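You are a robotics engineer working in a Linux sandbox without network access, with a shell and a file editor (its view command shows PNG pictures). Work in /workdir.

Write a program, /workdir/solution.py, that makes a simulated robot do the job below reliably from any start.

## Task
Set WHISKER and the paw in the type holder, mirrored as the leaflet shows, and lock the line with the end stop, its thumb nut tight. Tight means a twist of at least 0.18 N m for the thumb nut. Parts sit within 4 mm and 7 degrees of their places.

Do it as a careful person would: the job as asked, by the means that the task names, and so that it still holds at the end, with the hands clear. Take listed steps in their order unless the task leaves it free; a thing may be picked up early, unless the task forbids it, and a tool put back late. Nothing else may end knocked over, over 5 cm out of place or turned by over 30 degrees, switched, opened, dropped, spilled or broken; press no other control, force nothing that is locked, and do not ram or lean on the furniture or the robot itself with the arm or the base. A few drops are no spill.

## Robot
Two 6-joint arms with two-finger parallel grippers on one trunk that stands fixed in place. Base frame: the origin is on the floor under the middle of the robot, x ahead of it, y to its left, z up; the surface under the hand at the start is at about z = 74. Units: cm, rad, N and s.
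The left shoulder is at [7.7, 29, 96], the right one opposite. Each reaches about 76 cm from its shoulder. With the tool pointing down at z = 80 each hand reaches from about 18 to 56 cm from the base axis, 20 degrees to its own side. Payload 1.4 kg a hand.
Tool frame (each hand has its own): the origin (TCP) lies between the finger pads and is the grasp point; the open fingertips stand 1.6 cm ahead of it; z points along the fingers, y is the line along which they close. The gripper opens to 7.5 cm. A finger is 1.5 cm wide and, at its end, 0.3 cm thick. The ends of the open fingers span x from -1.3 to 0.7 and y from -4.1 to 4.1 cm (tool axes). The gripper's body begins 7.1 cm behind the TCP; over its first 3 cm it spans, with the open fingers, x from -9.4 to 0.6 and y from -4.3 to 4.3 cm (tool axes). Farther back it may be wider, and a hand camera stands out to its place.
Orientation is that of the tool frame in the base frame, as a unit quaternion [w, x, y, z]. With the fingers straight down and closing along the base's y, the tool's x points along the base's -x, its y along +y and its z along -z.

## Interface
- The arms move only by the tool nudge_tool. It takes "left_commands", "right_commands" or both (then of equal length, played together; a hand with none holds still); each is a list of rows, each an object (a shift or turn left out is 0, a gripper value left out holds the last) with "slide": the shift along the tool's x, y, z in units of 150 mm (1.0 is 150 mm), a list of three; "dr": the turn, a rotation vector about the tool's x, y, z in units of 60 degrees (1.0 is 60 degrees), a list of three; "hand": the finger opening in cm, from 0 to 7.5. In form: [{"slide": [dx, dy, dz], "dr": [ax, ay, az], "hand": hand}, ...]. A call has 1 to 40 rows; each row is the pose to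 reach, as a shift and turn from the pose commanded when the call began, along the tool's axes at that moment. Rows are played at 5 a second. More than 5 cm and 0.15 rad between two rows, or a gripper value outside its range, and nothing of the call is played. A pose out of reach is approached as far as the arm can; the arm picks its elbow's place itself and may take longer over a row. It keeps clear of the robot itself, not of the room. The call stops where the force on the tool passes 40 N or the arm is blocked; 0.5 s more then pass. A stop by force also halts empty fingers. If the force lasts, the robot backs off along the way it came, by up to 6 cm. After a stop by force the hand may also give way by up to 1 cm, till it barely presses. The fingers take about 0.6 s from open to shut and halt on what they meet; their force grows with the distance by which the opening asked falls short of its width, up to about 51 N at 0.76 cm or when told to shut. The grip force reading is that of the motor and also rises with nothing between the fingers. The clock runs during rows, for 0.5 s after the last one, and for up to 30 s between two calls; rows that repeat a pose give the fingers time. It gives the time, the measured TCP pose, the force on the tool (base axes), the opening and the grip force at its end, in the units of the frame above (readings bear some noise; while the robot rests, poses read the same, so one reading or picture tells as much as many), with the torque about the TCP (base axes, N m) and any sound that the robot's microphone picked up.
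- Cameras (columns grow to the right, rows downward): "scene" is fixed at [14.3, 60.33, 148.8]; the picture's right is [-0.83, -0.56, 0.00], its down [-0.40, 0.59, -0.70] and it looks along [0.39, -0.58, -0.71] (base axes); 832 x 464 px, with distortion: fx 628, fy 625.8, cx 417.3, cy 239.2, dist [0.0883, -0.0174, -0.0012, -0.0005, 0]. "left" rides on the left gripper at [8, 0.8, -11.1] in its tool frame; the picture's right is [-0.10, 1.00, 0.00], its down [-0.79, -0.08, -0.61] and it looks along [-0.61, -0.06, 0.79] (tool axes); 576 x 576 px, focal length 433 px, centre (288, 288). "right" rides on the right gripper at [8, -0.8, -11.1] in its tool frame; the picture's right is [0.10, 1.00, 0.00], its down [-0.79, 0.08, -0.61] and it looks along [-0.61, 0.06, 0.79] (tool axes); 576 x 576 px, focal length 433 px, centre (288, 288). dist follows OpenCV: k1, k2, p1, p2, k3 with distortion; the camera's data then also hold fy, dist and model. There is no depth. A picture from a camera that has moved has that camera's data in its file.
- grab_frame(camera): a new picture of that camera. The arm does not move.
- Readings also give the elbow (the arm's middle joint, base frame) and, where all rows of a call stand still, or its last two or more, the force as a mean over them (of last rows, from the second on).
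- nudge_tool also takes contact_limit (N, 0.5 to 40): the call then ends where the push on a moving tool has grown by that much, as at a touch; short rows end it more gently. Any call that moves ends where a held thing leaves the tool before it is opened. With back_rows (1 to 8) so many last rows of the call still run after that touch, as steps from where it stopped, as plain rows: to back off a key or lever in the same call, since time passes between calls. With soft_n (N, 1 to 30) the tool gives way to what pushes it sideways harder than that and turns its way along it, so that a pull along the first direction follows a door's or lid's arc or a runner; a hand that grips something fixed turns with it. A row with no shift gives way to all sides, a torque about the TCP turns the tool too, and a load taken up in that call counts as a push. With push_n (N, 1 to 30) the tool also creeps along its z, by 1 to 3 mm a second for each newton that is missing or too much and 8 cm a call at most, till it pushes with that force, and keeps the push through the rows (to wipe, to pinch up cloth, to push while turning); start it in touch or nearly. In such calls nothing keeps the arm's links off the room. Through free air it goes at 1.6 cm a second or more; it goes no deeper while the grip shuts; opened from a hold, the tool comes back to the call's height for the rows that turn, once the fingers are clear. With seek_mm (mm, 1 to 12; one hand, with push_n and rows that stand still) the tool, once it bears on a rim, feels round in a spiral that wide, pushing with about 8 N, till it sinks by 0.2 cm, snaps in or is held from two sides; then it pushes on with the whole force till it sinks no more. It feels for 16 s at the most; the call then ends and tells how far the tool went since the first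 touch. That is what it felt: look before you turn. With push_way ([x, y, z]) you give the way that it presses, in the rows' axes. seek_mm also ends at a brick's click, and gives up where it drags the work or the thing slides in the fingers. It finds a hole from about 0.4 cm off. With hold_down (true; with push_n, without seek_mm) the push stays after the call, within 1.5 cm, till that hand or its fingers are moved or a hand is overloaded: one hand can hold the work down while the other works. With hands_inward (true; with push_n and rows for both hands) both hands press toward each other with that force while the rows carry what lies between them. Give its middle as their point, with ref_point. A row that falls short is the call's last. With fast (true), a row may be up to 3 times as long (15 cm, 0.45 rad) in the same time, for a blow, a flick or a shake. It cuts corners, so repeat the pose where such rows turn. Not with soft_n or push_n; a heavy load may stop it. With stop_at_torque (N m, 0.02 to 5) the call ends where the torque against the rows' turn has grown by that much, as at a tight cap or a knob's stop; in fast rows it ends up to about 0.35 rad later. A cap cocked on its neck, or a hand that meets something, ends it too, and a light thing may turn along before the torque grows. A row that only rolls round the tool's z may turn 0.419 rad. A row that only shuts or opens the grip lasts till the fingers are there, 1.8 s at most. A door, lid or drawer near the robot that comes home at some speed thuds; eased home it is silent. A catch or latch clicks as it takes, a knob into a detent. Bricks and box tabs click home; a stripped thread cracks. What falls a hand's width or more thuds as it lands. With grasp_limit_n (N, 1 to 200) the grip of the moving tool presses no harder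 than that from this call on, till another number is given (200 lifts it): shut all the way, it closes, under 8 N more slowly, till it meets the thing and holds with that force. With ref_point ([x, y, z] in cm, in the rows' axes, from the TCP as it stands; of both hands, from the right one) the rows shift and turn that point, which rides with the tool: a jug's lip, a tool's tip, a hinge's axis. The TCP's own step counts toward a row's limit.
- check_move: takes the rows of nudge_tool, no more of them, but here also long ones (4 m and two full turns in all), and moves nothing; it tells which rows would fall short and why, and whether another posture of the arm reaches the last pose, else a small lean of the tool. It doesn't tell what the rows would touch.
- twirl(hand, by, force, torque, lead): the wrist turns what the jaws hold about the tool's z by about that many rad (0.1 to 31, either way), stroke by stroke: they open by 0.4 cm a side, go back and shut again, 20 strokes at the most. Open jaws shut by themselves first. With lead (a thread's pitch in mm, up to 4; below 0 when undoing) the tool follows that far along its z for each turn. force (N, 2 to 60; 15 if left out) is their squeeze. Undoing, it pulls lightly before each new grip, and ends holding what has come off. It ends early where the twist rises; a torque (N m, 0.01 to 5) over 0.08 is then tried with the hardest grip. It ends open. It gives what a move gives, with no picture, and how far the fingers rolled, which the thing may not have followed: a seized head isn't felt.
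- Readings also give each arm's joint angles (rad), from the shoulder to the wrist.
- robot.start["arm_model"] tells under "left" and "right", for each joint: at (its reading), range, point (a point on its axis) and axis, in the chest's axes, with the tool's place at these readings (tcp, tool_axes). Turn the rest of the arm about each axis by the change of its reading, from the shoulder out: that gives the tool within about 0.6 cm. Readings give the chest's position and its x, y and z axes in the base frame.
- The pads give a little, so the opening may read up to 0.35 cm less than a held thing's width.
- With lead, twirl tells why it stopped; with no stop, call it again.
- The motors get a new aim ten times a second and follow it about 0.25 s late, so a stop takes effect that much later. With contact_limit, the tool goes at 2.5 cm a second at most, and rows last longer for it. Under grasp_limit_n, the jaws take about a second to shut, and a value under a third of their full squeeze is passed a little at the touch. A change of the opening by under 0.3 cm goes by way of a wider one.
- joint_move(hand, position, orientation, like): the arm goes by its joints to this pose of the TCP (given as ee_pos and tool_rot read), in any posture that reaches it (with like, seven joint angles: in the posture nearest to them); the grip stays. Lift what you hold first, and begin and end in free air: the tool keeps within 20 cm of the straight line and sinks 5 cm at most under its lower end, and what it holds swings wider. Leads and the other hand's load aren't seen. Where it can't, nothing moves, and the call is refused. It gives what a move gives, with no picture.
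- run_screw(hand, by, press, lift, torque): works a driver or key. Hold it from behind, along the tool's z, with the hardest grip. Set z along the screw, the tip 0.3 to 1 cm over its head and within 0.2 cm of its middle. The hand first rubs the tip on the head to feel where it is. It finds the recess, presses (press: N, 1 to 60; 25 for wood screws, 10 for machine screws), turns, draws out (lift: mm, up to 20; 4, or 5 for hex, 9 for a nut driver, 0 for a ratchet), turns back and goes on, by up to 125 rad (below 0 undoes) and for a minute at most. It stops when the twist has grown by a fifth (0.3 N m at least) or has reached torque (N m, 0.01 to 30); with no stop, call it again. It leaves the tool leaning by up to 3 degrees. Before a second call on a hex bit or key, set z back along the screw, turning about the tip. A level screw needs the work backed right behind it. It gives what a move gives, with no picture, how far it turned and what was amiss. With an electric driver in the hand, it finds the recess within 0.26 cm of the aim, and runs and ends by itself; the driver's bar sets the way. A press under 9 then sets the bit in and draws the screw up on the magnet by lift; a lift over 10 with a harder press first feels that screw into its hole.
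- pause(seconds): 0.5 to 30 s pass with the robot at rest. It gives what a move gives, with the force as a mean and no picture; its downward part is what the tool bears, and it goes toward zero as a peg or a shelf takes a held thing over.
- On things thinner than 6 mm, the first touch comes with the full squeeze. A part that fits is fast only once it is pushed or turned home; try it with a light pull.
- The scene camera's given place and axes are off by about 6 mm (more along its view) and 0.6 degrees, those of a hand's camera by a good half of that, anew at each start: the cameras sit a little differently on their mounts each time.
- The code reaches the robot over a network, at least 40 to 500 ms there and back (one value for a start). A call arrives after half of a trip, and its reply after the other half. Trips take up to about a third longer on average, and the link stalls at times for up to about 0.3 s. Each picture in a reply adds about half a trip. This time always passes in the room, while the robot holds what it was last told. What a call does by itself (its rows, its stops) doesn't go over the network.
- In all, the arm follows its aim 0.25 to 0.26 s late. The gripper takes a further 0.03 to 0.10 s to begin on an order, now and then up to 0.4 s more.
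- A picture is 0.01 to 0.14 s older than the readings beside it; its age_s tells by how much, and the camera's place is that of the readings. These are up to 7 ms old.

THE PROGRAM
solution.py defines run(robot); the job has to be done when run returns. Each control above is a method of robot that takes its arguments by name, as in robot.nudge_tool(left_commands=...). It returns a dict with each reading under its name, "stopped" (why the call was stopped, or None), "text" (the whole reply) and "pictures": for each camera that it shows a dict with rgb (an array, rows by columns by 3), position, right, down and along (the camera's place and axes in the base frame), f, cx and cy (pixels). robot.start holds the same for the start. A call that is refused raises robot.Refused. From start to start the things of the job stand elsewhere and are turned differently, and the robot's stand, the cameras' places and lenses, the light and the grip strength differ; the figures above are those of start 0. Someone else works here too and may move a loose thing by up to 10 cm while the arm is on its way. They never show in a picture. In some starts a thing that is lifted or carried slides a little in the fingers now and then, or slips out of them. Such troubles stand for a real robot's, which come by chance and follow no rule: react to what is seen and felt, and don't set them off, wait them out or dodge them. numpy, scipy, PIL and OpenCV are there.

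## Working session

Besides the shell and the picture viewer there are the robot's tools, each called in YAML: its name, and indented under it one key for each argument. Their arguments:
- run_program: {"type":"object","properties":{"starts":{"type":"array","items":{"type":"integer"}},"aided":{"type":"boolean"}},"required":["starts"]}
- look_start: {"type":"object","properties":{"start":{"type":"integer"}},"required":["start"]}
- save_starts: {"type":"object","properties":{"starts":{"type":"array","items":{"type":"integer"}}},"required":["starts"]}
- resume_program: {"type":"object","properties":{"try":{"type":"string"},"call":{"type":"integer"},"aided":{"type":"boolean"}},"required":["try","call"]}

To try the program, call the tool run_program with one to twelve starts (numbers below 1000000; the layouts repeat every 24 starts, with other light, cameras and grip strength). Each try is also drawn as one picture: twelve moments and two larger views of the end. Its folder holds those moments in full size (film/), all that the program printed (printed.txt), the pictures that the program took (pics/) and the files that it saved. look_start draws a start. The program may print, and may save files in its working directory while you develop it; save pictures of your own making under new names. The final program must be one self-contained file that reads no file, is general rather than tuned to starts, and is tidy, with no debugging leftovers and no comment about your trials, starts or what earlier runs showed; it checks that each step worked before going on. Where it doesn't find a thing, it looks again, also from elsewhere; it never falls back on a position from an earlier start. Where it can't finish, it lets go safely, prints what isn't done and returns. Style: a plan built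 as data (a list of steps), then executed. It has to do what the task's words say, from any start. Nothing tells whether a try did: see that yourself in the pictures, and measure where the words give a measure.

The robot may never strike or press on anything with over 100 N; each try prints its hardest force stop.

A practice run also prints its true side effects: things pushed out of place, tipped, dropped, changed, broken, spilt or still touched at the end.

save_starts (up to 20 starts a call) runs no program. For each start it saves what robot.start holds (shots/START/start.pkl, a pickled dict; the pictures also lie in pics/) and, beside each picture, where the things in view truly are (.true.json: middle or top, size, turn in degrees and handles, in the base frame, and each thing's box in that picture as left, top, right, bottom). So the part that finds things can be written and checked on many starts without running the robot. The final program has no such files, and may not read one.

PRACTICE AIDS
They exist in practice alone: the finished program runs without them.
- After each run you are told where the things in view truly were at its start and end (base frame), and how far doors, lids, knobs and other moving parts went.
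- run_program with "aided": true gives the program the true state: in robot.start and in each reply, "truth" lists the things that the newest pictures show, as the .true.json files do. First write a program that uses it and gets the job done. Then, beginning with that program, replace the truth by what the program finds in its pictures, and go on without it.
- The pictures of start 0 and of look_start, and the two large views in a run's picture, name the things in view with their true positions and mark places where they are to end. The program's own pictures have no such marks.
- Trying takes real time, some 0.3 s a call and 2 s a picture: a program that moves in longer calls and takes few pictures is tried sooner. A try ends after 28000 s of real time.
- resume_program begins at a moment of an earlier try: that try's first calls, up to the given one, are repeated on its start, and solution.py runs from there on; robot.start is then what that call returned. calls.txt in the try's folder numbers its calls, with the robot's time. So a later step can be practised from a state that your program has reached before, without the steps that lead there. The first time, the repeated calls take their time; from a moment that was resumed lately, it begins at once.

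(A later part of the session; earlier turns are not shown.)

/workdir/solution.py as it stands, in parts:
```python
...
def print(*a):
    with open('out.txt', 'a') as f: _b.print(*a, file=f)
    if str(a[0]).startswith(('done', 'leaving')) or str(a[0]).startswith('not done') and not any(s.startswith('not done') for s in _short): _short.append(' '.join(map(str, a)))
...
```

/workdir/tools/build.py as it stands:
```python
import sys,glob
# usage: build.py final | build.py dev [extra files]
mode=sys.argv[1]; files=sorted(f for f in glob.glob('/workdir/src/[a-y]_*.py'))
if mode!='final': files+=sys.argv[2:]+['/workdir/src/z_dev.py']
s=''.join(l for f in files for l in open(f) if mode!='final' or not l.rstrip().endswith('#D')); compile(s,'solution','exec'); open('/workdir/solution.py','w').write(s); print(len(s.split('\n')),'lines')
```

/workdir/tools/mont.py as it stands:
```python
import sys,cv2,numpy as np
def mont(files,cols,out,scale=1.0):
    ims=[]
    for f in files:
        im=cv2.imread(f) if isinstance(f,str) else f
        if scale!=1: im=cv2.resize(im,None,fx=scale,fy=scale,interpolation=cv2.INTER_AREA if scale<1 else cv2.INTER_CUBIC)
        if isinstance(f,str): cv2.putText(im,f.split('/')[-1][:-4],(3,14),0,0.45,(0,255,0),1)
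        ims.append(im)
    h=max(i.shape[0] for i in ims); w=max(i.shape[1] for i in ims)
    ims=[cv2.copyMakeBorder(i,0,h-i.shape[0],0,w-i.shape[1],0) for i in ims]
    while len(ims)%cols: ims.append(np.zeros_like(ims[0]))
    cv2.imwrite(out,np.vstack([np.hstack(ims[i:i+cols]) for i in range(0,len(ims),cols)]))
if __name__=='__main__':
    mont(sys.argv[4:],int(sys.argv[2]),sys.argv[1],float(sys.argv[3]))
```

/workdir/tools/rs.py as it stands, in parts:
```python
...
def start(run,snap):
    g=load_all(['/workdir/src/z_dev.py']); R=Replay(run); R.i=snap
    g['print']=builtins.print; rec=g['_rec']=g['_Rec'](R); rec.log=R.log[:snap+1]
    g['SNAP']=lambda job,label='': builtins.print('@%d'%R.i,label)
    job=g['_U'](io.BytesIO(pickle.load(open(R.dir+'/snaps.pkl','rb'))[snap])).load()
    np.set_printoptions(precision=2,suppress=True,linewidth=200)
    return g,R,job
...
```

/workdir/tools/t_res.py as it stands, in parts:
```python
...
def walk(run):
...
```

```bash
cd /workdir; cat src/h_hold.py src/i_tow.py
```

```text
# ---------------------------------------------------------------------------------- handling a part

class Hold:
    """A part in a hand, from when it is picked up until it is let go."""

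    def __init__(self, bench, part, grasp):
        self.bench, self.part, self.grasp, self.arm = bench, part, grasp, grasp.arm
        self.held = self.holder = self.place = None

    @property
    def gripping(self):
        return self.held is not None and self.arm.opening > 0.7

    @property
    def on_stud(self):
        """Whether the part in the hand has the stud in its hole."""
        if self.holder is None or self.part.glyph is not None:
            return False
        off = offset(inverse(self.holder.pose) @ self.pose, self.place)
        return np.hypot(*off[:2]) < 0.6 and off[2] < STUD_TOP - self.place[2, 3] - 0.3

    @property
    def tips(self):
        """How far the fingertips are above the part's underside."""
        return carry(inverse(self.held.pose), FINGER_LINE)[:, 2].min()

    @property
    def pose(self):
        return self.arm.pose @ self.held.pose

    def find(self, radius, known=True):
        """Take a picture and find the loose part near where it is thought to be. Unless it is known to
        stand there, see that it is that part and which way it faces."""
        part, view = self.part, self.arm.look()
        others = [(self.bench.landmark, self.bench.holder)] if self.bench.from_holder(part.pose[:3, 3]) < 1 else []
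        yaws = [0] if part.alike == 0 or known else np.arange(-15, 16, 5) * DEG
        flips = [0, np.pi] if part.alike == 1 and not known else [0]
        fit = Fit(part.pose)
        for up in radius * np.array([0, 0.4, -0.4, 0.8, -0.8]):
            guess = view.scan(part.shape, [shift(z=up) @ part.pose @ turn(z=yaw) for yaw in yaws], around(radius))
            for yaw in flips:
                rival = fit_part(view, part, guess @ turn(z=yaw), others, 0.15 + 0.15 * radius, known)
                fit = rival if rival.support > fit.support + 0.06 * abs(up) else fit
            if fit.support > 0.75:
                break
        d=to_vector(inverse(part.pose)@fit.pose); print('  near',part.name,'%.2f %.2f'%(fit.support,fit.shown),d[:3],'%.1f'%(d[5]/DEG),'z %.2f'%fit.pose[2,3]) #D
        if fit.support < (0.45 if others and known else 0.6) or fit.shown < 0.3:
            part.lose(part.pose)
            self.bench.take_stock([view])
            raise Setback(f"the {part.name} isn't where it was")
        turned = np.linalg.norm(offset(fit.pose, part.pose)[3:])
        part.pose = settled(fit.pose)
        if turned > 0.5:
            raise Setback(f"the {part.name} faces another way")

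    def come_down(self):
        """Bring the open fingers to rest round the part, rising again where one lands on top of it."""
        arm, part, grasp = self.arm, self.part, self.grasp
        arm.ease(shift(z=1.9) @ part.pose @ grasp.pose, grasp.width + 2.4, pace=1.0)
        self.find(0.5)
        goal = part.pose @ grasp.pose
        for slack in np.linspace(0.15, 0.42, 10) * (1 if grasp.final else 1.4):
            arm.ease(goal, grasp.width + 1.2)
            print('  down',(arm.pose - goal)[:3, 3],'q2 %.2f'%arm.joints[2]) #D
            if np.abs(offset(arm.pose, goal)[:3]).max() < slack:
                arm.play([arm.aim])
                if np.abs(offset(arm.pose, goal)[:3]).max() < slack + 0.1:
                    return
            elif offset(arm.pose, goal)[2] > 0.55:
                arm.ease(shift(z=1.9) @ goal, grasp.width + 2.4)
        raise Setback(f"the hand doesn't come to rest at the {part.name}")

    def take(self):
        """Come down on the part and grip it."""
        arm, part, grasp = self.arm, self.part, self.grasp
        self.come_down()
        miss = (inverse(arm.pose) @ part.pose @ grasp.pose)[:3, 3] * [1, 0, 1]
        arm.grip(0, 20)
        if not (min(part.size[:2]) if grasp.skew else grasp.width) - 0.45 < arm.opening < grasp.width + 0.25:
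            raise Setback(f"the fingers missed the {part.name}")
        held = shift(*miss) @ inverse(grasp.pose)
        if grasp.skew:
            view = arm.look()
            up, middle = part.pose[2, :3], shift(*part.shape.middle)
            fits = [view.fit(part.shape, arm.pose @ held @ middle @ turn(*share * grasp.skew * up) @ inverse(middle),
                             np.r_[0.3 - 0.1 * up ** 2, 0.02 + 0.08 * up ** 2], reach=18) for share in np.linspace(0, 1, 4)]
            print('  skew',arm.opening,[round(f.support,2) for f in fits]) #D
            held = inverse(arm.pose) @ max(fits, key=lambda fit: fit.support).pose
        self.held, self.holder = Fit(held, cov=np.diag(self.play()) ** 2), None

    def pick(self):
        arm, part = self.arm, self.part
        aloft = self.bench.aloft(part, part.pose)
        self.bench.travel(arm, self.grasp.hovering(part.pose), OPEN)
        self.find(0.9 if aloft else 2.0, aloft or part.fallen)
        self.take()
        arm.ease(arm.above(1.5), pace=0.6)
        arm.move(arm.above(HOVER - 1.5))
        self.see_part(arm.look())
        print('  ',self.dbg) #D

    def play(self):
        """How far the part may lie off in the fingers: it can slide on the pads and turn about their normal."""
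        across = np.abs(self.grasp.pose[:3, 1])
        return np.r_[0.25 - 0.2 * across, 0.008 + 0.04 * across] * [1, 1, 1, 1, 1, 1 if self.part.alike else 0.01]

    def see_part(self, view, others=()):
        """Check how the part lies between the fingers. Among other things, whose edges may be taken for its
        own, it counts as moved only if the picture is clear about that."""
        shape, tool = self.part.shape, view.pose @ inverse(self.arm.eye)
        guess = tool @ self.held.pose
        fit = view.fit(shape, guess, self.play(), others, reach=14)
        if fit.support < 0.7:
            wide = view.fit(shape, guess, self.play() * [2, 2, 2, 4, 4, 4], others, reach=28)
            wide = view.fit(shape, wide.pose, self.play(), others)
            fit = wide if wide.support > fit.support + 0.08 else fit
        d=to_vector(inverse(tool@self.held.pose)@fit.pose); self.dbg='hold %.2f %.2f %s %.1f'%(fit.support,fit.shown,d[:3],np.linalg.norm(d[3:])/DEG) #D
        if fit.support < 0.5 or not self.gripping:
            print(self.dbg,self.arm.opening) #D
            raise Setback(f"the {self.part.name} isn't in the hand as it should be")
        moved = np.linalg.norm(offset(fit.pose, guess)[:3])
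        if others and moved > 0.25:
            unmoved = view.fit(shape, guess, self.play() / 4, others, reach=2)
            self.dbg+=' UNMOVED %.2f'%unmoved.support #D
            fit = unmoved if unmoved.support > max(0.45, fit.support - 0.05 - 0.15 * moved) else fit
        fit.pose = inverse(tool) @ fit.pose
        self.held = self.held.follow(fit, shape, self.play() / 10)

    def follow_holder(self, view, others, doubt):
        """The holder's fit near its last one. It can slide but not rise, so a jump in height has to be clear."""
        last, shape = self.holder.pose, self.bench.landmark
        fit = fit_holder(view, last, shape, others, doubt)
        if abs(fit.pose[2, 3] - last[2, 3]) > 0.25:
            level = fit_holder(view, last, shape, others, doubt, rise=0.1)
            print('   JUMP',fit.pose[:3,3]-last[:3,3],'%.2f'%fit.merit,level.pose[:3,3]-last[:3,3],'%.2f'%level.merit) #D
            fit = level if level.merit > fit.merit - 0.1 else fit
        return fit

    def see_holder(self, drift=0.03):
        """Take a picture of the part over the holder. Gives its shift and turn from its place."""
        bench, view = self.bench, self.arm.look()
        self.see_part(view, [(bench.landmark, self.holder.pose)] if self.holder else [])
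        others = [(self.part.shape, self.pose)]
        fit = self.holder and self.follow_holder(view, others, 0.25 + drift)
        d=to_vector(inverse(self.holder.pose)@fit.pose) if fit else np.zeros(6) #D
        anew = None
        if not (fit and fit.sure and fit.merit > self.holder.merit - 0.15):
            if fit: print('   refit %.2f %.2f'%(fit.support,fit.marks)) #D
            anew = bench.spot_holder(view, others)
            if anew is None and not (fit and fit.merit > max(0.42, self.holder.merit - 0.22)):
                raise Setback("the holder isn't where it was")
        self.holder = anew or self.holder.follow(fit, HOLDER, [drift, drift, 0.03, 0.004, 0.004, drift / 7])
        off = offset(inverse(self.holder.pose) @ self.pose, self.place)
        print('  ',self.dbg,'| holder %.2f %.1f'%(self.holder.support,self.holder.marks),d[:3],'| at',off[:3],(off[3:]/DEG).round(1),TRUE(self.part,off)) #D
        return off

    def over(self, x, y, z):
        """The tool's pose that has the part so far from its place, along the holder's axes."""
        holder = self.bench.holder if self.holder is None else self.holder.pose
        return holder @ shift(x, y, z) @ self.place @ inverse(self.held.pose)

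    def approach(self, place):
        """Bring the part over its place, following the holder if it was moved."""
        self.place = place
        if self.part.glyph is not None and self.tips < 0.7:
            raise Setback(f"the {self.part.name} is gripped too low to go between the rails")
        for _ in range(3):
            self.holder = None
            self.bench.travel(self.arm, self.over(0, 0, HOVER - place[2, 3]))
            if np.hypot(*self.see_holder()[:2]) < 2.5:
                return
        raise Setback(f"the {self.part.name} doesn't get over its place")

    def line_up(self, goal, slack):
        for _ in range(4):
            self.arm.ease(self.over(*goal), pace=0.8)
            off = self.see_holder()
            if np.all(np.abs(off[:3] - goal) < slack) and np.abs(off[3:]).max() < 1.5 * DEG:
                return

    def circle(self, x, y, z):
        """Press the part on what it rests on and lead it round in a widening spiral, for it to drop in."""
        spiral = np.linspace(0.1, 0.55, 60) * np.exp(np.linspace(0, 7j * np.pi, 60))
        self.arm.glide([self.arm.reach(self.over(x + w.real, y + w.imag, z)) for w in spiral])

    def enter(self, x, rim, slack):
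        """Line the part up over this rim and bring it past it. While it rests on the rim, steer it over,
        then feel for the opening; if that fails, begin again a little to each side."""
        height = rim - self.place[2, 3]
        for aside in (0, -0.25, 0.25):
            goal = aim = np.array([x + aside, 0])
            self.line_up([*goal, height + 0.7], slack)
            for count in range(4):
                if count == 3:
                    aim = goal
                    self.circle(*aim, height - 0.85)
                self.arm.ease(self.over(*aim, height - 0.85), pace=0.25, free=False)
                off = self.see_holder(0.08)
                miss = off[:2] - goal
                if off[2] < height - 0.42:
                    if np.all(np.abs(off[:2] - [x, 0]) < np.add(slack[:2], 0.45)):
                        return
                    break
                aim = aim - np.clip(1.3 * miss, -0.25, 0.25)
            self.arm.ease(self.arm.above(height + 0.8 - off[2]), free=False)
        raise Setback(f"the {self.part.name} doesn't go in")

    def seat(self, x, height=0.0):
        """Lower the part at x till it rests at this height or the fingertips rest on the rails."""
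        height = max(height, RAIL_TOP - self.place[2, 3] - self.tips)
        for depth in (0.2, 0.7, 1.2):
            self.arm.ease(self.over(x, 0, height - depth), pace=0.25, free=False)
            if self.see_holder(0.1)[2] < height + 0.3:
                return
        raise Setback(f"the {self.part.name} sticks on its way down")

    def push(self, beyond):
        """Slide the type along the channel, aiming so far beyond its place."""
        self.arm.ease(self.over(beyond, 0, -0.1), pace=0.25, free=False)
        self.see_holder(0.2)

    def let_go(self):
        arm = self.arm
        self.part.pose, self.held = settled(self.pose), None
        arm.loosen(1.0)
        arm.relax()
        arm.ease(arm.above(1.8), pace=0.6)
        arm.move(arm.above(3.5), OPEN)

    def put(self, spot, look=True):
        """Put the part down on the mat."""
        arm = self.arm
        self.bench.travel(arm, shift(z=HOVER) @ spot @ inverse(self.held.pose))
        if look:
            self.see_part(arm.look())
        goal = spot @ inverse(self.held.pose)
        arm.ease(shift(z=1.3) @ goal, pace=1.0)
        for depth in (0.6, 1.2, 1.8, 2.4):
            arm.ease(shift(z=-depth) @ goal, pace=0.3, free=False)
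            print('  put',depth,(arm.pose-goal)[:3,3]) #D
            if arm.pose[2, 3] > goal[2, 3] - depth + 0.3:
                break
        arm.ease(arm.pose, free=False)
        self.let_go()
        self.find(1.0)

    def check_set(self, height=0.0):
        """Check that the part that was let go stands in the holder at this height. Gives the gap before it."""
        bench, part = self.bench, self.part
        left = inverse(self.holder.pose) @ part.pose
        bench.calibration.loosen_holder(0.3, 0.03, self.holder.pose)
        view = self.arm.look()
        holder = bench.spot_holder(view, [(part.shape, part.pose)])
        if holder is None:
            holder = bench.find_holder()
            view = bench.last_view
        place = shift(z=height) @ self.place
        guesses = [shift(left[0, 3] - place[0, 3] + x) @ place for x in (0, -0.3, 0.3, -0.6)]
        fit = bench.measure(view, holder, part, guesses)
        other = bench.measure(view, holder, part, [left])
        fit = other if other.support > fit.support + 0.15 else fit
        off = offset(inverse(holder.pose) @ fit.pose, place)
        print('  SET',part.name,'%.2f %.2f'%(fit.support,holder.support),off[:3],off[3:]/DEG,TRUE(part,off+[0,0,height,0,0,0])) #D
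        if fit.support < 0.42:
            part.lose(part.pose)
            raise Setback(f"the {part.name} doesn't show where it was let go")
        part.pose = levelled(fit.pose, fit.pose[2, 3])
        if np.abs(off[1:3]).max() > 0.35 or np.abs(off[3:]).max() > 6 * DEG:
            raise Setback(f"the {part.name} doesn't stand in its place")
        return -off[0]


# ---------------------------------------------------------------------------------- towing the holder

def tow(bench, arm, course):
    """Pinch the holder's stud and draw it through these poses."""
    studs = np.array([carry(pose, [STUD_X, 0, 0]) for pose in course])
    way = np.r_[0, np.cumsum(np.linalg.norm(np.diff(studs, axis=0), axis=1))]
    studs = np.array([np.interp(np.linspace(0, way[-1], int(way[-1] / 0.7) + 2), way, c) for c in studs.T]).T

    def tool(stud, tilt):
        return flat(*stud[:2], arm.bearing(stud), stud[2]) @ pinch(tilt * DEG, 3.0)

    def effort(tilt):
        postures = [arm.solve(tool(stud, tilt)) for stud in [studs[0] + [0, 0, 4], *studs[::3], studs[-1] + [0, 0, 6]]]
        return np.inf if any(q is None for q in postures) else (tilt / 25) ** 2 + max(map(stretch, postures))

    tilt = min((0, 15, 25, 35, 42), key=effort)
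    bench.travel(arm, shift(z=4) @ tool(studs[0], tilt), OPEN)
    for height in (1.6, 0):
        holder = bench.spot_holder(arm.look())
        if holder is None or apart(holder.pose, course[0]) > 1.5:
            raise Setback("the holder isn't where it was")
        studs += carry(holder.pose, [STUD_X, 0, 0]) - studs[0]
        arm.ease(shift(z=height) @ tool(studs[0], tilt), 3.0, pace=0.8)
    arm.grip(0, 12)
    print('  tow tilt',tilt,'opening',arm.opening,(arm.pose-tool(studs[0],tilt))[:3,3]) #D
    if abs(arm.opening - 0.55) > 0.3:
        raise Setback("the fingers missed the holder's stud")
    bench.calibration.loosen_holder(5, 0.5, course[-1])
    if not arm.glide([arm.reach(tool(stud, tilt)) for stud in studs[1:]]):
        raise Setback("the holder's stud slipped from the fingers")
    aim = studs[-1]
    for _ in range(2):
        aim = aim + np.clip(tool(studs[-1], tilt)[:3, 3] - arm.pose[:3, 3], -1.5, 1.5) * [1, 1, 0]
        arm.glide([arm.reach(tool(aim, tilt))])
    print('  towed',arm.opening,(arm.pose-tool(studs[-1],tilt))[:3,3]) #D
    arm.ease(arm.pose, free=False)
    arm.loosen(0.5)
    arm.ease(arm.above(2))
    arm.move(arm.above(3))
    arm.grip(OPEN)
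    bench.find_holder()
    print('  holder off plan',to_vector(inverse(course[-1])@bench.holder)[[0,1,5]]) #D
```

```bash
cd /workdir; cat src/j_nut.py src/k_job.py src/z_dev.py
```

```text
# ---------------------------------------------------------------------------------- turning the nut

ROLL = 1.85
TWIST_AIM, TWIST_LEAST = 0.34, 0.27


class NutTurner:
    """Runs the nut down its stud with a light grip, and turns it the last bit and tightens it
    with the hardest one, pressing the holder down so that it doesn't turn along."""

    def __init__(self, bench, part):
        self.bench, self.part = bench, part
        self.turned, self.tight = 0.0, False
        self.arm = self.nut = self.home = self.rolls = None

    def tool(self, roll, up=0.0):
        x, y, z = self.nut
        return flat(x, y, self.arm.bearing(self.nut) + roll, z + up) @ shift(z=0.75 + TIP) @ pointing(0, 0)

    def path(self, rolls, up=0.0):
        return [self.arm.reach(self.tool(roll, up)) for roll in rolls]

    def begin(self):
        """Bring the nearer hand over the nut and find the longest stroke that it can make there."""
        bench = self.bench
        holder = bench.find_holder()
        self.home = self.nut = (holder.pose @ bench.fitted[self.part])[:3, 3]
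        self.arm = bench.nearest_arm(self.nut)
        rolls = np.linspace(ROLL, -ROLL, 26)
        labels, count = ndimage.label([self.arm.solve(self.tool(roll, 3), 0.12) is not None for roll in rolls])
        if count == 0:
            raise Setback("no arm can turn the thumb nut")
        self.rolls = rolls[labels == np.bincount(labels[labels > 0]).argmax()]
        bench.travel(self.arm, self.tool(self.rolls[0], 3.5), OPEN)
        self.see()
        self.home = self.nut
        self.arm.ease(self.tool(self.rolls[0], 2), 4.6, pace=0.8)

    def see(self):
        view = self.arm.look()
        fit = fit_part(view, self.part, view.scan(self.part.shape, [shift(*self.nut)], around(1.5)), known=True)
        print('  nut %.2f'%fit.support,fit.pose[:3,3]-self.nut,fit.pose[:3,3]-self.home,TRUTH('thumb nut','type holder')) #D
        if fit.support < 0.55:
            raise Setback("the thumb nut isn't where it was")
        self.nut = fit.pose[:3, 3]

    def grip(self, force):
        self.arm.grip(0, force)
        if abs(self.arm.opening - self.part.size[0]) > 0.3:
            raise Setback("the fingers missed the thumb nut")

    def spin(self):
        """One light stroke; gives its last roll. It draws the holder back, which creeps under the strokes."""
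        self.grip(12)
        self.nut = self.nut + np.clip(self.home - self.nut, -0.4, 0.4) * [1, 1, 0]
        if self.arm.glide(self.path(self.rolls)):
            self.nut = np.r_[self.arm.pose[:2, 3], self.nut[2]]
        return self.rolls[-1]

    def tighten(self):
        """One short stroke with the hardest grip, step by step till the nut is tight; gives its last roll."""
        arm, firm = self.arm, 0
        self.grip(200)
        arm.glide([arm.pressing(arm.reach(self.tool(self.rolls[0])), force) for force in (4, 8, 12)])
        for roll in self.rolls[1:14]:
            arm.glide([arm.pressing(arm.reach(self.tool(roll)), 12)])
            twist = STIFFNESS[5] * abs(arm.aim[5] - arm.joints[5])
            print('    twist %.2f'%twist,arm.reading[arm.hand+'_wrist_torque'],arm.reading[arm.hand+'_wrist_force'],arm.opening) #D
            firm += twist > TWIST_LEAST
            self.tight = twist > TWIST_AIM or firm == 3
            if self.tight or arm.reading["stopped"]:
                break
        arm.relax()
        return roll

    def screw_home(self):
        self.begin()
        arm, whole = self.arm, 2 * np.pi * THREAD / PITCH
        while self.turned < whole + 8 * np.pi:
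            self.see()
            arm.ease(self.tool(self.rolls[0]))
            roll = self.spin() if self.turned + np.ptp(self.rolls) < whole else self.tighten()
            self.turned += self.rolls[0] - roll
            height = 0 if self.tight else THREAD * max(1 - self.turned / whole, 0)
            self.bench.fitted[self.part] = shift(z=height) @ self.part.place
            arm.grip(4.6)
            if self.tight:
                arm.move(arm.above(5))
                return
            back = np.linspace(roll, self.rolls[0], int(4 * (self.rolls[0] - roll)) + 2)
            arm.glide(self.path(back[:1], 1) + self.path(back, 2), vigour=1.6)
        self.turned -= 4 * np.pi
        raise Setback("the thumb nut doesn't get tight")


# ---------------------------------------------------------------------------------- the job

TRIES = 9


class Job:
    """The steps of the job, and how to get back to a safe state when one goes wrong."""

    def __init__(self, robot):
        self.bench = Bench(robot)
        self.planner = Planner(self.bench)
        self.turner = NutTurner(self.bench, self.bench.parts["thumb nut"])
        self.hold = None
        self.done = set() #D

    def survey(self):
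        if self.bench.mat is None:
            self.bench.get_to_know()
        for part in self.bench.missing:
            self.bench.search(part)

    def move(self, part, course=None):
        """Pick the part up and bring it over its place (True), or else put it down where it is handier."""
        grasp, part.pose, goal, final = self.planner.righting(part) if part.fallen else self.planner.route(part, course)
        self.hold = Hold(self.bench, part, grasp)
        self.hold.pick()
        if final:
            self.hold.approach(goal)
        else:
            self.hold.put(goal)
        return final

    def fetch(self, name, height=0.0):
        """Bring the holder within easy reach, and the part over its place in it. None if it stands there."""
        bench, part = self.bench, self.bench.parts[name]
        for _ in range(12):
            SNAP(self,'fetch '+name) #D
            for other in bench.missing:
                bench.search(other)
            fallen = [other for other in bench.missing if other.fallen]
            if fallen:
                self.move(fallen[0])
                continue
            aloft = bench.aloft(part, part.pose)
            if aloft and bench.in_place([part], height):
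                bench.fitted[part] = shift(z=height) @ part.place
                return None
            plan = None if aloft else self.planner.course()
            if plan is None:
                if self.move(part):
                    return self.hold
            elif plan[2]:
                self.move(plan[2][0], plan[1])
            else:
                tow(bench, *plan[:2])
        raise Setback(f"the {name} couldn't be brought to its place")

    def set_type(self, name):
        """Lower the type into the channel a little behind the line, and slide it up to it."""
        fitted = self.bench.fitted
        hold = self.fetch(name)
        if hold is None:
            return
        start = min([0] + [(place - part.place)[0, 3] for part, place in fitted.items()]) - LEAD
        hold.line_up([start, 0, 3.0], 0.35)
        hold.enter(start, RAIL_TOP, [0.25, 0.12, 0.3])
        hold.seat(start)
        for beyond in (0.7, 1.3, 1.9):
            if hold.held is None:
                hold.take()
                hold.see_holder()
            hold.push(beyond + 0.08 * len(fitted))
            hold.let_go()
            gap = max(hold.check_set(), 0)
            if gap < (0.2 if name == "paw" else 0.4):
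                break
        if gap > (0.4 if name == "paw" else 1.0):
            raise Setback(f"the {name} doesn't close up to the line")
        fitted[hold.part] = shift(-gap) @ hold.part.place
        for part, place in fitted.items():
            place[0, 3] = max(place[0, 3], part.place[0, 3] - gap)

    def set_on_stud(self, name, height):
        hold = self.fetch(name, height)
        if hold is None:
            return
        hold.line_up([0, 0, STUD_TOP + 1.7 - hold.place[2, 3]], 0.35)
        hold.enter(0, STUD_TOP, [0.2, 0.2, 0.3])
        hold.seat(0, height)
        hold.let_go()
        if abs(hold.check_set(height)) > 0.35:
            raise Setback(f"the {name} isn't on the stud")
        self.bench.fitted[hold.part] = shift(z=height) @ hold.part.place

    def tighten(self):
        self.turner.screw_home()

    def inspect(self):
        bench = self.bench
        bench.active.grip(OPEN)
        right = bench.in_place(bench.parts.values())
        for part in bench.parts.values():
            if part not in right:
                raise Setback(f"the {part.name} doesn't show in its place")

    def empty_hand(self):
        """Raise the working hand clear, and put down what it holds."""
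        bench, hold, arm = self.bench, self.hold, self.bench.active
        if arm is None:
            return
        arm.relax()
        if hold is not None:
            self.planner.mishaps[hold.grasp.kind] += 1
        if hold is not None and hold.held is not None:
            hold.part.lose(hold.pose)
            if not hold.gripping or hold.on_stud:
                hold.held = None
        if hold is None or not hold.gripping:
            arm.loosen(0.8)
        for _ in range(2):
            if arm.pose[2, 3] < TABLE + HOVER + 1.5:
                arm.move(arm.above(TABLE + HOVER + 3 - arm.pose[2, 3]))
        arm.anchor()
        if hold is not None and hold.gripping:
            bench.find_holder(arm)
            hold.put(self.planner.resting_spot(hold.part, hold.grasp), look=False)
        else:
            self.hold = None
            arm.grip(OPEN)
            if bench.mat is not None:
                bench.find_holder()

    def attempt(self, step):
        """Do a step of the plan, starting afresh after each setback. False if it can't be done."""
        what, action, *details = step
        if what in self.done: return True #D
        failed = False
        for _ in range(TRIES):
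            SNAP(self,what) #D
            try:
                if failed:
                    self.empty_hand()
                action(self, *details)
                self.done.add(what) #D
                return True
            except Exception as trouble:
                print(f"{what}: {trouble}")
                TROUBLE(trouble) #D
                failed = True
        return False

    def leave(self, failed):
        """Take the hands away, empty."""
        for action in [self.empty_hand] * 2 * failed + [lambda arm=arm: self.bench.park(arm) for arm in self.bench.arms]:
            try:
                action()
            except Exception as trouble:
                print(f"leaving the bench: {trouble}")


PLAN = [("look the bench over", Job.survey),
        *[(f"set the {name} type", Job.set_type, name) for name in FACES],
        ("set the end stop over the stud", Job.set_on_stud, "end stop", 0.0),
        ("put the thumb nut on the stud", Job.set_on_stud, "thumb nut", THREAD),
        ("tighten the thumb nut", Job.tighten),
        ("check the line", Job.inspect)]


def run(robot):
    job = Job(robot)
    undone = list(itertools.dropwhile(job.attempt, PLAN))
    job.leave(bool(undone))
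    for what, *_ in undone:
        print("not done:", what)
    if not undone:
        print("done: the line is set and locked")


import pickle as _pickle, traceback as _tb
class _Rec:
    def __init__(s, robot):
        s._r = robot; s.start = robot.start; s.Refused = robot.Refused; s.log = [('start', {}, s._slim(robot.start))]
    @staticmethod
    def _slim(r):
        r = dict(r)
        if 'pictures' in r: r['pictures'] = {c: {k: v for k, v in p.items() if k != 'rgb'} for c, p in r['pictures'].items()}
        return r
    def __getattr__(s, name):
        def f(**kw):
            try: r = getattr(s._r, name)(**kw)
            except s.Refused as e:
                s.log.append((name, kw, {'refused': str(e)})); raise
            s.log.append((name, kw, s._slim(r)))
            if r.get('stopped') or 'out of reach' in r.get('text', ''):
                print('   !!', len(s.log) - 1, r.get('stopped'), [x for x in r['text'].split('\n') if not x.startswith(('left_', 'right_', 'chest', 't:'))])
            return r
        return f
def TRUE(part, off):
    try: log = _rec.log
    except NameError: return ''
    T = {}
    for _, _, r in log[-3:]:
        for t in r.get('truth') or []: T[t['name']] = t
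    n = part.name if part.glyph is None else f'brass {part.name.lower()} type'
    if n not in T or 'type holder' not in T: return ''
    h, t = T['type holder'], T[n]
    p = carry(inverse(flat(*h['centre'][:2], h['yaw'] * DEG) @ part.place), t['centre']) - [0, 0, (RELIEF if part.glyph is not None else part.size[2]) / 2]
    return f'| err {off[:3] - p}'
class _P(_pickle.Pickler):
    def persistent_id(s, o):
        if o is _rec: return 'robot'
        if o is HOLDER: return 'HOLDER'
        if isinstance(o, type) and globals().get(o.__name__) is o: return o.__name__
        if isinstance(o, dict) and 'rgb' in o: return 'none'
class _U(_pickle.Unpickler):
    def persistent_load(s, k): return _rec if k == 'robot' else None if k == 'none' else globals()[k]
_snaps = {}
def SNAP(job, label=''):
    import io
    try: n = len(_rec.log) - 1 + (RESUME[1] if RESUME else 0)
    except NameError: return
    b = io.BytesIO(); _P(b).dump(job); _snaps[n] = b.getvalue(); print('@%d' % n, label, 't=%.0f' % max(l[2].get('t', 0) for l in _rec.log[-5:]))
def LOAD():
    import io
    return _U(io.BytesIO(_pickle.load(open('/workdir/runs/%s/snaps.pkl' % RESUME[0], 'rb'))[RESUME[1]])).load()
def TRUTH(*names):
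    T = {}
    for _, _, r in _rec.log[-3:]:
        for t in r.get('truth') or []: T[t['name']] = t
    return {n: (T[n]['centre'], T[n].get('yaw')) for n in names if n in T}
RESUME = globals().get('RESUME')
if RESUME: Job.__init__ = lambda self, robot: self.__dict__.update(LOAD().__dict__)
import builtins as _b, time as _time
_short = []
def print(*a):
    with open('out.txt', 'a') as f: _b.print(*a, file=f)
    if str(a[0]).startswith(('done', 'leaving')) or str(a[0]).startswith('not done') and not any(s.startswith('not done') for s in _short): _short.append(' '.join(map(str, a)))
class _Bug(BaseException): pass
def TROUBLE(t):
    print('SETBACK'); _short.append('%d %s' % (len(_rec.log) - 1 + (RESUME[1] if RESUME else 0), t))
    if not isinstance(t, Setback): raise _Bug()
_fits = {}
_fit0, _look0 = View.fit, Arm.look
def _look(s):
    v = _look0(s); v.call = len(_rec.log) - 1; return v
def _fit(s, shape, pose, *a, **k):
    f = _fit0(s, shape, pose, *a, **k); C = inverse(s.pose)
    name = _names.get(len(shape.points), 'holder' if len(shape.planes) > 4 else '?')
    if hasattr(s, 'call'): _fits[s.call, name] = dict(call=s.call, name=name, cam=s.pose.copy(), guess=C @ pose, seen=C @ f.pose, support=f.support, shown=f.shown, cov=f.cov, eye=s.arm.eye, opening=s.arm.opening, hand=s.arm.hand)
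    return f
_names = {len(p.shape.points): n for n, p in make_parts().items()}
View.fit, Arm.look = _fit, _look
_run = run
def run(robot):
    global _rec
    _rec = _Rec(robot)
    np.set_printoptions(precision=2, suppress=True, linewidth=200)
    try: _run(_rec)
    except (Exception, _Bug): print(_tb.format_exc()); _short.append(_tb.format_exc()[-1200:])
    finally: _b.print('; '.join(_short)); _pickle.dump(list(_fits.values()), open('fits.pkl', 'wb')); _pickle.dump(_rec.log, open('log.pkl', 'wb')); _pickle.dump(_snaps, open('snaps.pkl', 'wb'))
```

```bash
cd /workdir; for r in 85 87 89; do echo == $r; grep -n -B8 -A10 "isn't in the hand" runs/045_start$r/out.txt | cut -c1-210 | head -48; done; cat tools/show.py
```

```text
== 85
40-@113 fetch H t=239
41-route H 0.2 n 0 left tilt 0 skew 0 q 0 [34.43 27.04] True
42-  near H 0.90 1.00 [ 1.01  0.49 -0.28] -0.5 z 73.72
43-  near H 0.95 1.00 [ 0.12 -0.04  0.01] -0.1 z 73.74
44-  down [0.17 0.12 0.08] q2 2.07
45-  down [ 0.2  -0.02  0.04] q2 2.07
46-  down [ 0.03 -0.03  0.06] q2 2.07
47-hold 0.24 0.53 [ 0.22 -0.02  0.08] 0.4 1.84
48:set the H type: the H isn't in the hand as it should be
49-SETBACK
50-@125 set the H type t=263
51-   !! 126 stopped in row 1 (left hand): the held thing left the tool; the commanded pose is now the measured one ["left joints allow a turn about the tool's z of: [1.571, -2.793]", 'stopped in row 1 (left ha
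52-@131 fetch H t=271
53-   fallen [('0.79', 90), ('0.77', 90), ('0.63', 90), ('0.63', 90), ('0.62', 90)]
54-  study H [30.8 25.6 74. ] 1 3 0.79 3.00 lean 90 [31.14 25.5  74.76]
55-righting H 6.5 n 3 left lean 90 -> 90 tilt 0 skew 0 [31.89 26.37] [43.41 22.46]
56-  near H 0.85 1.00 [ 0.14  0.13 -0.01] -0.4 z 74.69
57-  near H 0.85 1.00 [-0.01  0.04 -0.03] -0.2 z 74.70
58-  down [-0.01  0.05  0.05] q2 2.31
== 87
72-@178 set the H type t=353
73-@178 fetch H t=353
74-route H 0.7 n 0 right tilt 0 skew 0 q 0 [ 35.31 -12.89] True
75-  near H 0.94 1.00 [ 0.52 -0.49  0.43] 0.5 z 74.43
76-  near H 0.98 1.00 [-0.17  0.11  0.1 ] -0.6 z 74.53
77-  down [0.17 0.14 0.12] q2 2.00
78-  down [-0.03 -0.06 -0.06] q2 2.00
79-hold 0.17 0.60 [0.31 0.   0.21] 0.4 1.82
80:set the H type: the H isn't in the hand as it should be
81-SETBACK
82-@189 set the H type t=375
83-   !! 190 stopped in row 2 (right hand): the held thing left the tool; the commanded pose is now the measured one ["right joints allow a turn about the tool's z of: [3.665, -0.524]", 'stopped in row 2 (right
84-@195 fetch H t=383
85-route H 0.8 n 0 right tilt 0 skew 0 q -180 [ 35.   -13.12] True
86-  near H 0.92 1.00 [ 0.35 -0.27  0.39] 0.3 z 74.39
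87-  near H 0.96 1.00 [ 0.22 -0.03  0.17] 0.3 z 74.56
88-  down [-0.04 -0.15  0.01] q2 2.04
89-   hold 0.93 0.65 [-0.08  0.    0.12] 1.4
90-   hold 0.96 0.65 [-0.01  0.01  0.01] 0.3 | holder 0.71 4.8 [0. 0. 0.] | at [ 0.52 -0.05  5.32] [ 2.1  0.1 -3. ] 
== 89
41-  SET H 0.77 0.59 [ 0.02 -0.01  0.07] [-0.51  0.27  0.06] 
42-@114 set the I type t=241
43-@114 fetch I t=241
44-route I 0.2 n 0 left tilt 0 skew 0 q -180 [38.84 24.33] True
45-  near I 0.77 1.00 [ 0.43 -0.3   0.03] -0.3 z 74.03
46-  near I 0.76 1.00 [-0.08  0.02 -0.07] -2.0 z 73.96
47-  down [ 0.12 -0.01 -0.03] q2 1.88
48-hold 0.13 0.64 [-0.09  0.    0.06] 0.3 1.82
49:set the I type: the I isn't in the hand as it should be
50-SETBACK
51-@124 set the I type t=259
52-   !! 125 stopped in row 1 (left hand): the held thing left the tool; the commanded pose is now the measured one ["left joints allow a turn about the tool's z of: [1.92, -2.269]", 'stopped in row 1 (left han
53-@130 fetch I t=267
54-   fallen [('0.76', 90), ('0.75', 90), ('0.70', 90), ('0.70', 90), ('0.46', 90)]
55-  study I [36.  25.6 74. ] 1 3 0.76 3.00 lean 90 [36.09 25.16 74.66]
56-righting I 10.7 n 38 left lean 90 -> 0 tilt 49 skew 0 [37.22 25.34] [43.23 34.54]
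57-  near I 0.86 1.00 [ 0.21  0.08 -0.31] 0.0 z 74.74
58-  near I 0.89 1.00 [ 0.08  0.11 -0.03] -0.3 z 74.82
59-  down [ 0.03 -0.07 -0.02] q2 2.85
# show.py run call[,call..] [crop x0,y0,x1,y1] [k]
import sys; sys.path.insert(0,'/workdir/tools')
from replay import *
from mont import mont
g=load_all(); P=g['make_parts'](); S={n:p.shape for n,p in P.items()}; S['holder']=g['HOLDER']
R=Replay(sys.argv[1]); f=R.dir+'/fits.pkl'; rec=pickle.load(open(f,'rb')) if os.path.exists(f) else []
x0,y0,x1,y1=map(int,sys.argv[3].split(',')) if len(sys.argv)>3 else (0,0,576,576); k=int(sys.argv[4]) if len(sys.argv)>4 else 1
ims=[]
for c in map(int,sys.argv[2].split(',')):
    while c not in R.files: c+=1
    pic=list(R.reply(c)['pictures'].values())[0]; v=g['View'](pic,np.eye(4))
    last={r['name']:r for r in rec if r['call']==c and r['name'] in S}
    im=draw(v,[(S[n],r['seen'],(0,255,0) if n=='holder' else (255,0,255)) for n,r in last.items()],k)[y0*k:y1*k,x0*k:x1*k].copy()
    cv2.putText(im,str(c)+' '+' '.join('%s %.2f'%(n,r['support']) for n,r in last.items()),(3,14),0,0.45,(0,255,255),1); ims.append(im)
mont(ims,min(len(ims),max(1,2000//ims[0].shape[1])),'/workdir/view/a.png')
```

```bash
cd /workdir; python3 tools/build.py final; cp solution.py /tmp/final.py; python3 tools/build.py dev
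awk 'length>120{print NR": "length": "$0}' /tmp/final.py
cat > tools/lint.py <<'EOF'
import ast,sys,collections,builtins,re
src=open(sys.argv[1]).read(); t=ast.parse(src)
loads=collections.Counter(); attrs=collections.Counter(); astore=collections.Counter()
for n in ast.walk(t):
    if isinstance(n,ast.Name) and isinstance(n.ctx,ast.Load): loads[n.id]+=1
    if isinstance(n,ast.Attribute): (attrs if isinstance(n.ctx,ast.Load) else astore)[n.attr]+=1
top=set()
for n in t.body:
    if isinstance(n,(ast.FunctionDef,ast.ClassDef)): top.add(n.name)
    elif isinstance(n,ast.Assign):
        for x in ast.walk(n):
            if isinstance(x,ast.Name) and isinstance(x.ctx,ast.Store) and any(x in ast.walk(tg) for tg in n.targets): top.add(x.id)
    elif isinstance(n,(ast.Import,ast.ImportFrom)):
        for a in n.names: top.add(a.asname or a.name)
print('unused top',[n for n in top if not loads[n]])
for c in t.body:
    if isinstance(c,ast.ClassDef):
        for f in c.body:
            if isinstance(f,ast.FunctionDef) and not attrs[f.name] and not f.name.startswith('__'): print('unused method',c.name,f.name)
print('attr only stored',[a for a in astore if not attrs[a]])
def fn(f,outer):
    st={x.id for x in ast.walk(f) if isinstance(x,ast.Name) and isinstance(x.ctx,ast.Store)}|{a.arg for x in ast.walk(f) if isinstance(x,ast.arguments) for a in x.args+([x.vararg] if x.vararg else [])+([x.kwarg] if x.kwarg else [])}|{x.name for x in ast.walk(f) if isinstance(x,(ast.FunctionDef,ast.ExceptHandler)) and x is not f and x.name}
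    ld={x.id for x in ast.walk(f) if isinstance(x,ast.Name) and isinstance(x.ctx,ast.Load)}
    u=st-ld-{'_','self'}; m=ld-st-top-set(dir(builtins))
    if u or m: print(f.name,'unused',u,'undefined',m)
for n in t.body:
    if isinstance(n,ast.FunctionDef): fn(n,None)
    if isinstance(n,ast.ClassDef):
        for f in n.body:
            if isinstance(f,ast.FunctionDef): fn(f,None)
print('prints',[l.strip() for l in src.split('\n') if 'print(' in l])
print('blank runs',[src[:m.start()].count('\n') for m in re.finditer(r'\n{4,}',src)])
print('sections',[(src[:m.start()].count('\n'),len(m.group(1))) for m in re.finditer(r'(\n+)# -----',src)])
EOF
python3 tools/lint.py /tmp/final.py; tail -c 200 /tmp/final.py | cat -A | tail -4
```

```text
2224 lines
2343 lines
286: 122:     nut = Shape([np.vstack([ring(1.345, z, sides=32) for z in (0.4, 1.6)]), np.vstack([ring(BOSS, z) for z in (0, 0.4)])],
753: 125:             self.take(self.robot.joint_move(hand=hand, position=here[hand + "_ee_pos"], orientation=here[hand + "_tool_rot"],
1061: 129:     level = [turn(z=yaw * DEG) @ side for yaw in np.arange(0, 180, 6) for side in (turn(), turn(x=np.pi / 2), turn(y=np.pi / 2))]
1241: 121:         looks = [(middle, 25, side) for side in (swing, 0.7, -0.7)] + [(point, 34, 0) for point in self.lookouts(middle)]
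1256: 121:         fits = [view.fit(part.shape, holder.pose @ guess, spread, [(others, holder.pose)], reach=5) for guess in guesses]
1357: 123:                 guesses += [inverse(holder.pose) @ pose for _, pose in rough_poses(view, carry(holder.pose, spot), [part])]
1358: 126:             guesses[2:] = [pose for pose in guesses[2:] if self.landmark.distance(carry(pose, part.shape.middle[None])) > 0.1]
1557: 122:         sets = self.sets(part, ways, course[-1], []) if course else self.sets(part, ways, bench.holder, bench.loose(part))
1579: 121:         """A fallen part's next move, like that of route: upright, else onto its side, else to where that can be done."""
1585: 125:             ways = [grasp for grasp in fallen_grasps(bench.arms, part, pose) if lean_of(grasp.rests[-1]) < lean_of(pose) - 1]
1592: 130:             options = [(*take, rest) for take in takes for rest in take[1].rests if round(lean_of(rest) / (90 * DEG)) == quarters]
1744: 124:                              np.r_[0.3 - 0.1 * up ** 2, 0.02 + 0.08 * up ** 2], reach=18) for share in np.linspace(0, 1, 4)]
2201: 121:         for action in [self.empty_hand] * 2 * failed + [lambda arm=arm: self.bench.park(arm) for arm in self.bench.arms]:
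unused top ['run']
attr only stored []
prints ['print(f"{what}: {trouble}")', 'print(f"leaving the bench: {trouble}")', 'print("not done:", what)', 'print("done: the line is set and locked")']
blank runs [170, 492]
sections [(19, 3), (170, 4), (289, 2), (492, 4), (799, 3), (1070, 3), (1391, 3), (1657, 3), (1916, 3), (1957, 3), (2050, 3)]
    for what, *_ in undone:$
        print("not done:", what)$
    if not undone:$
        print("done: the line is set and locked")$
```

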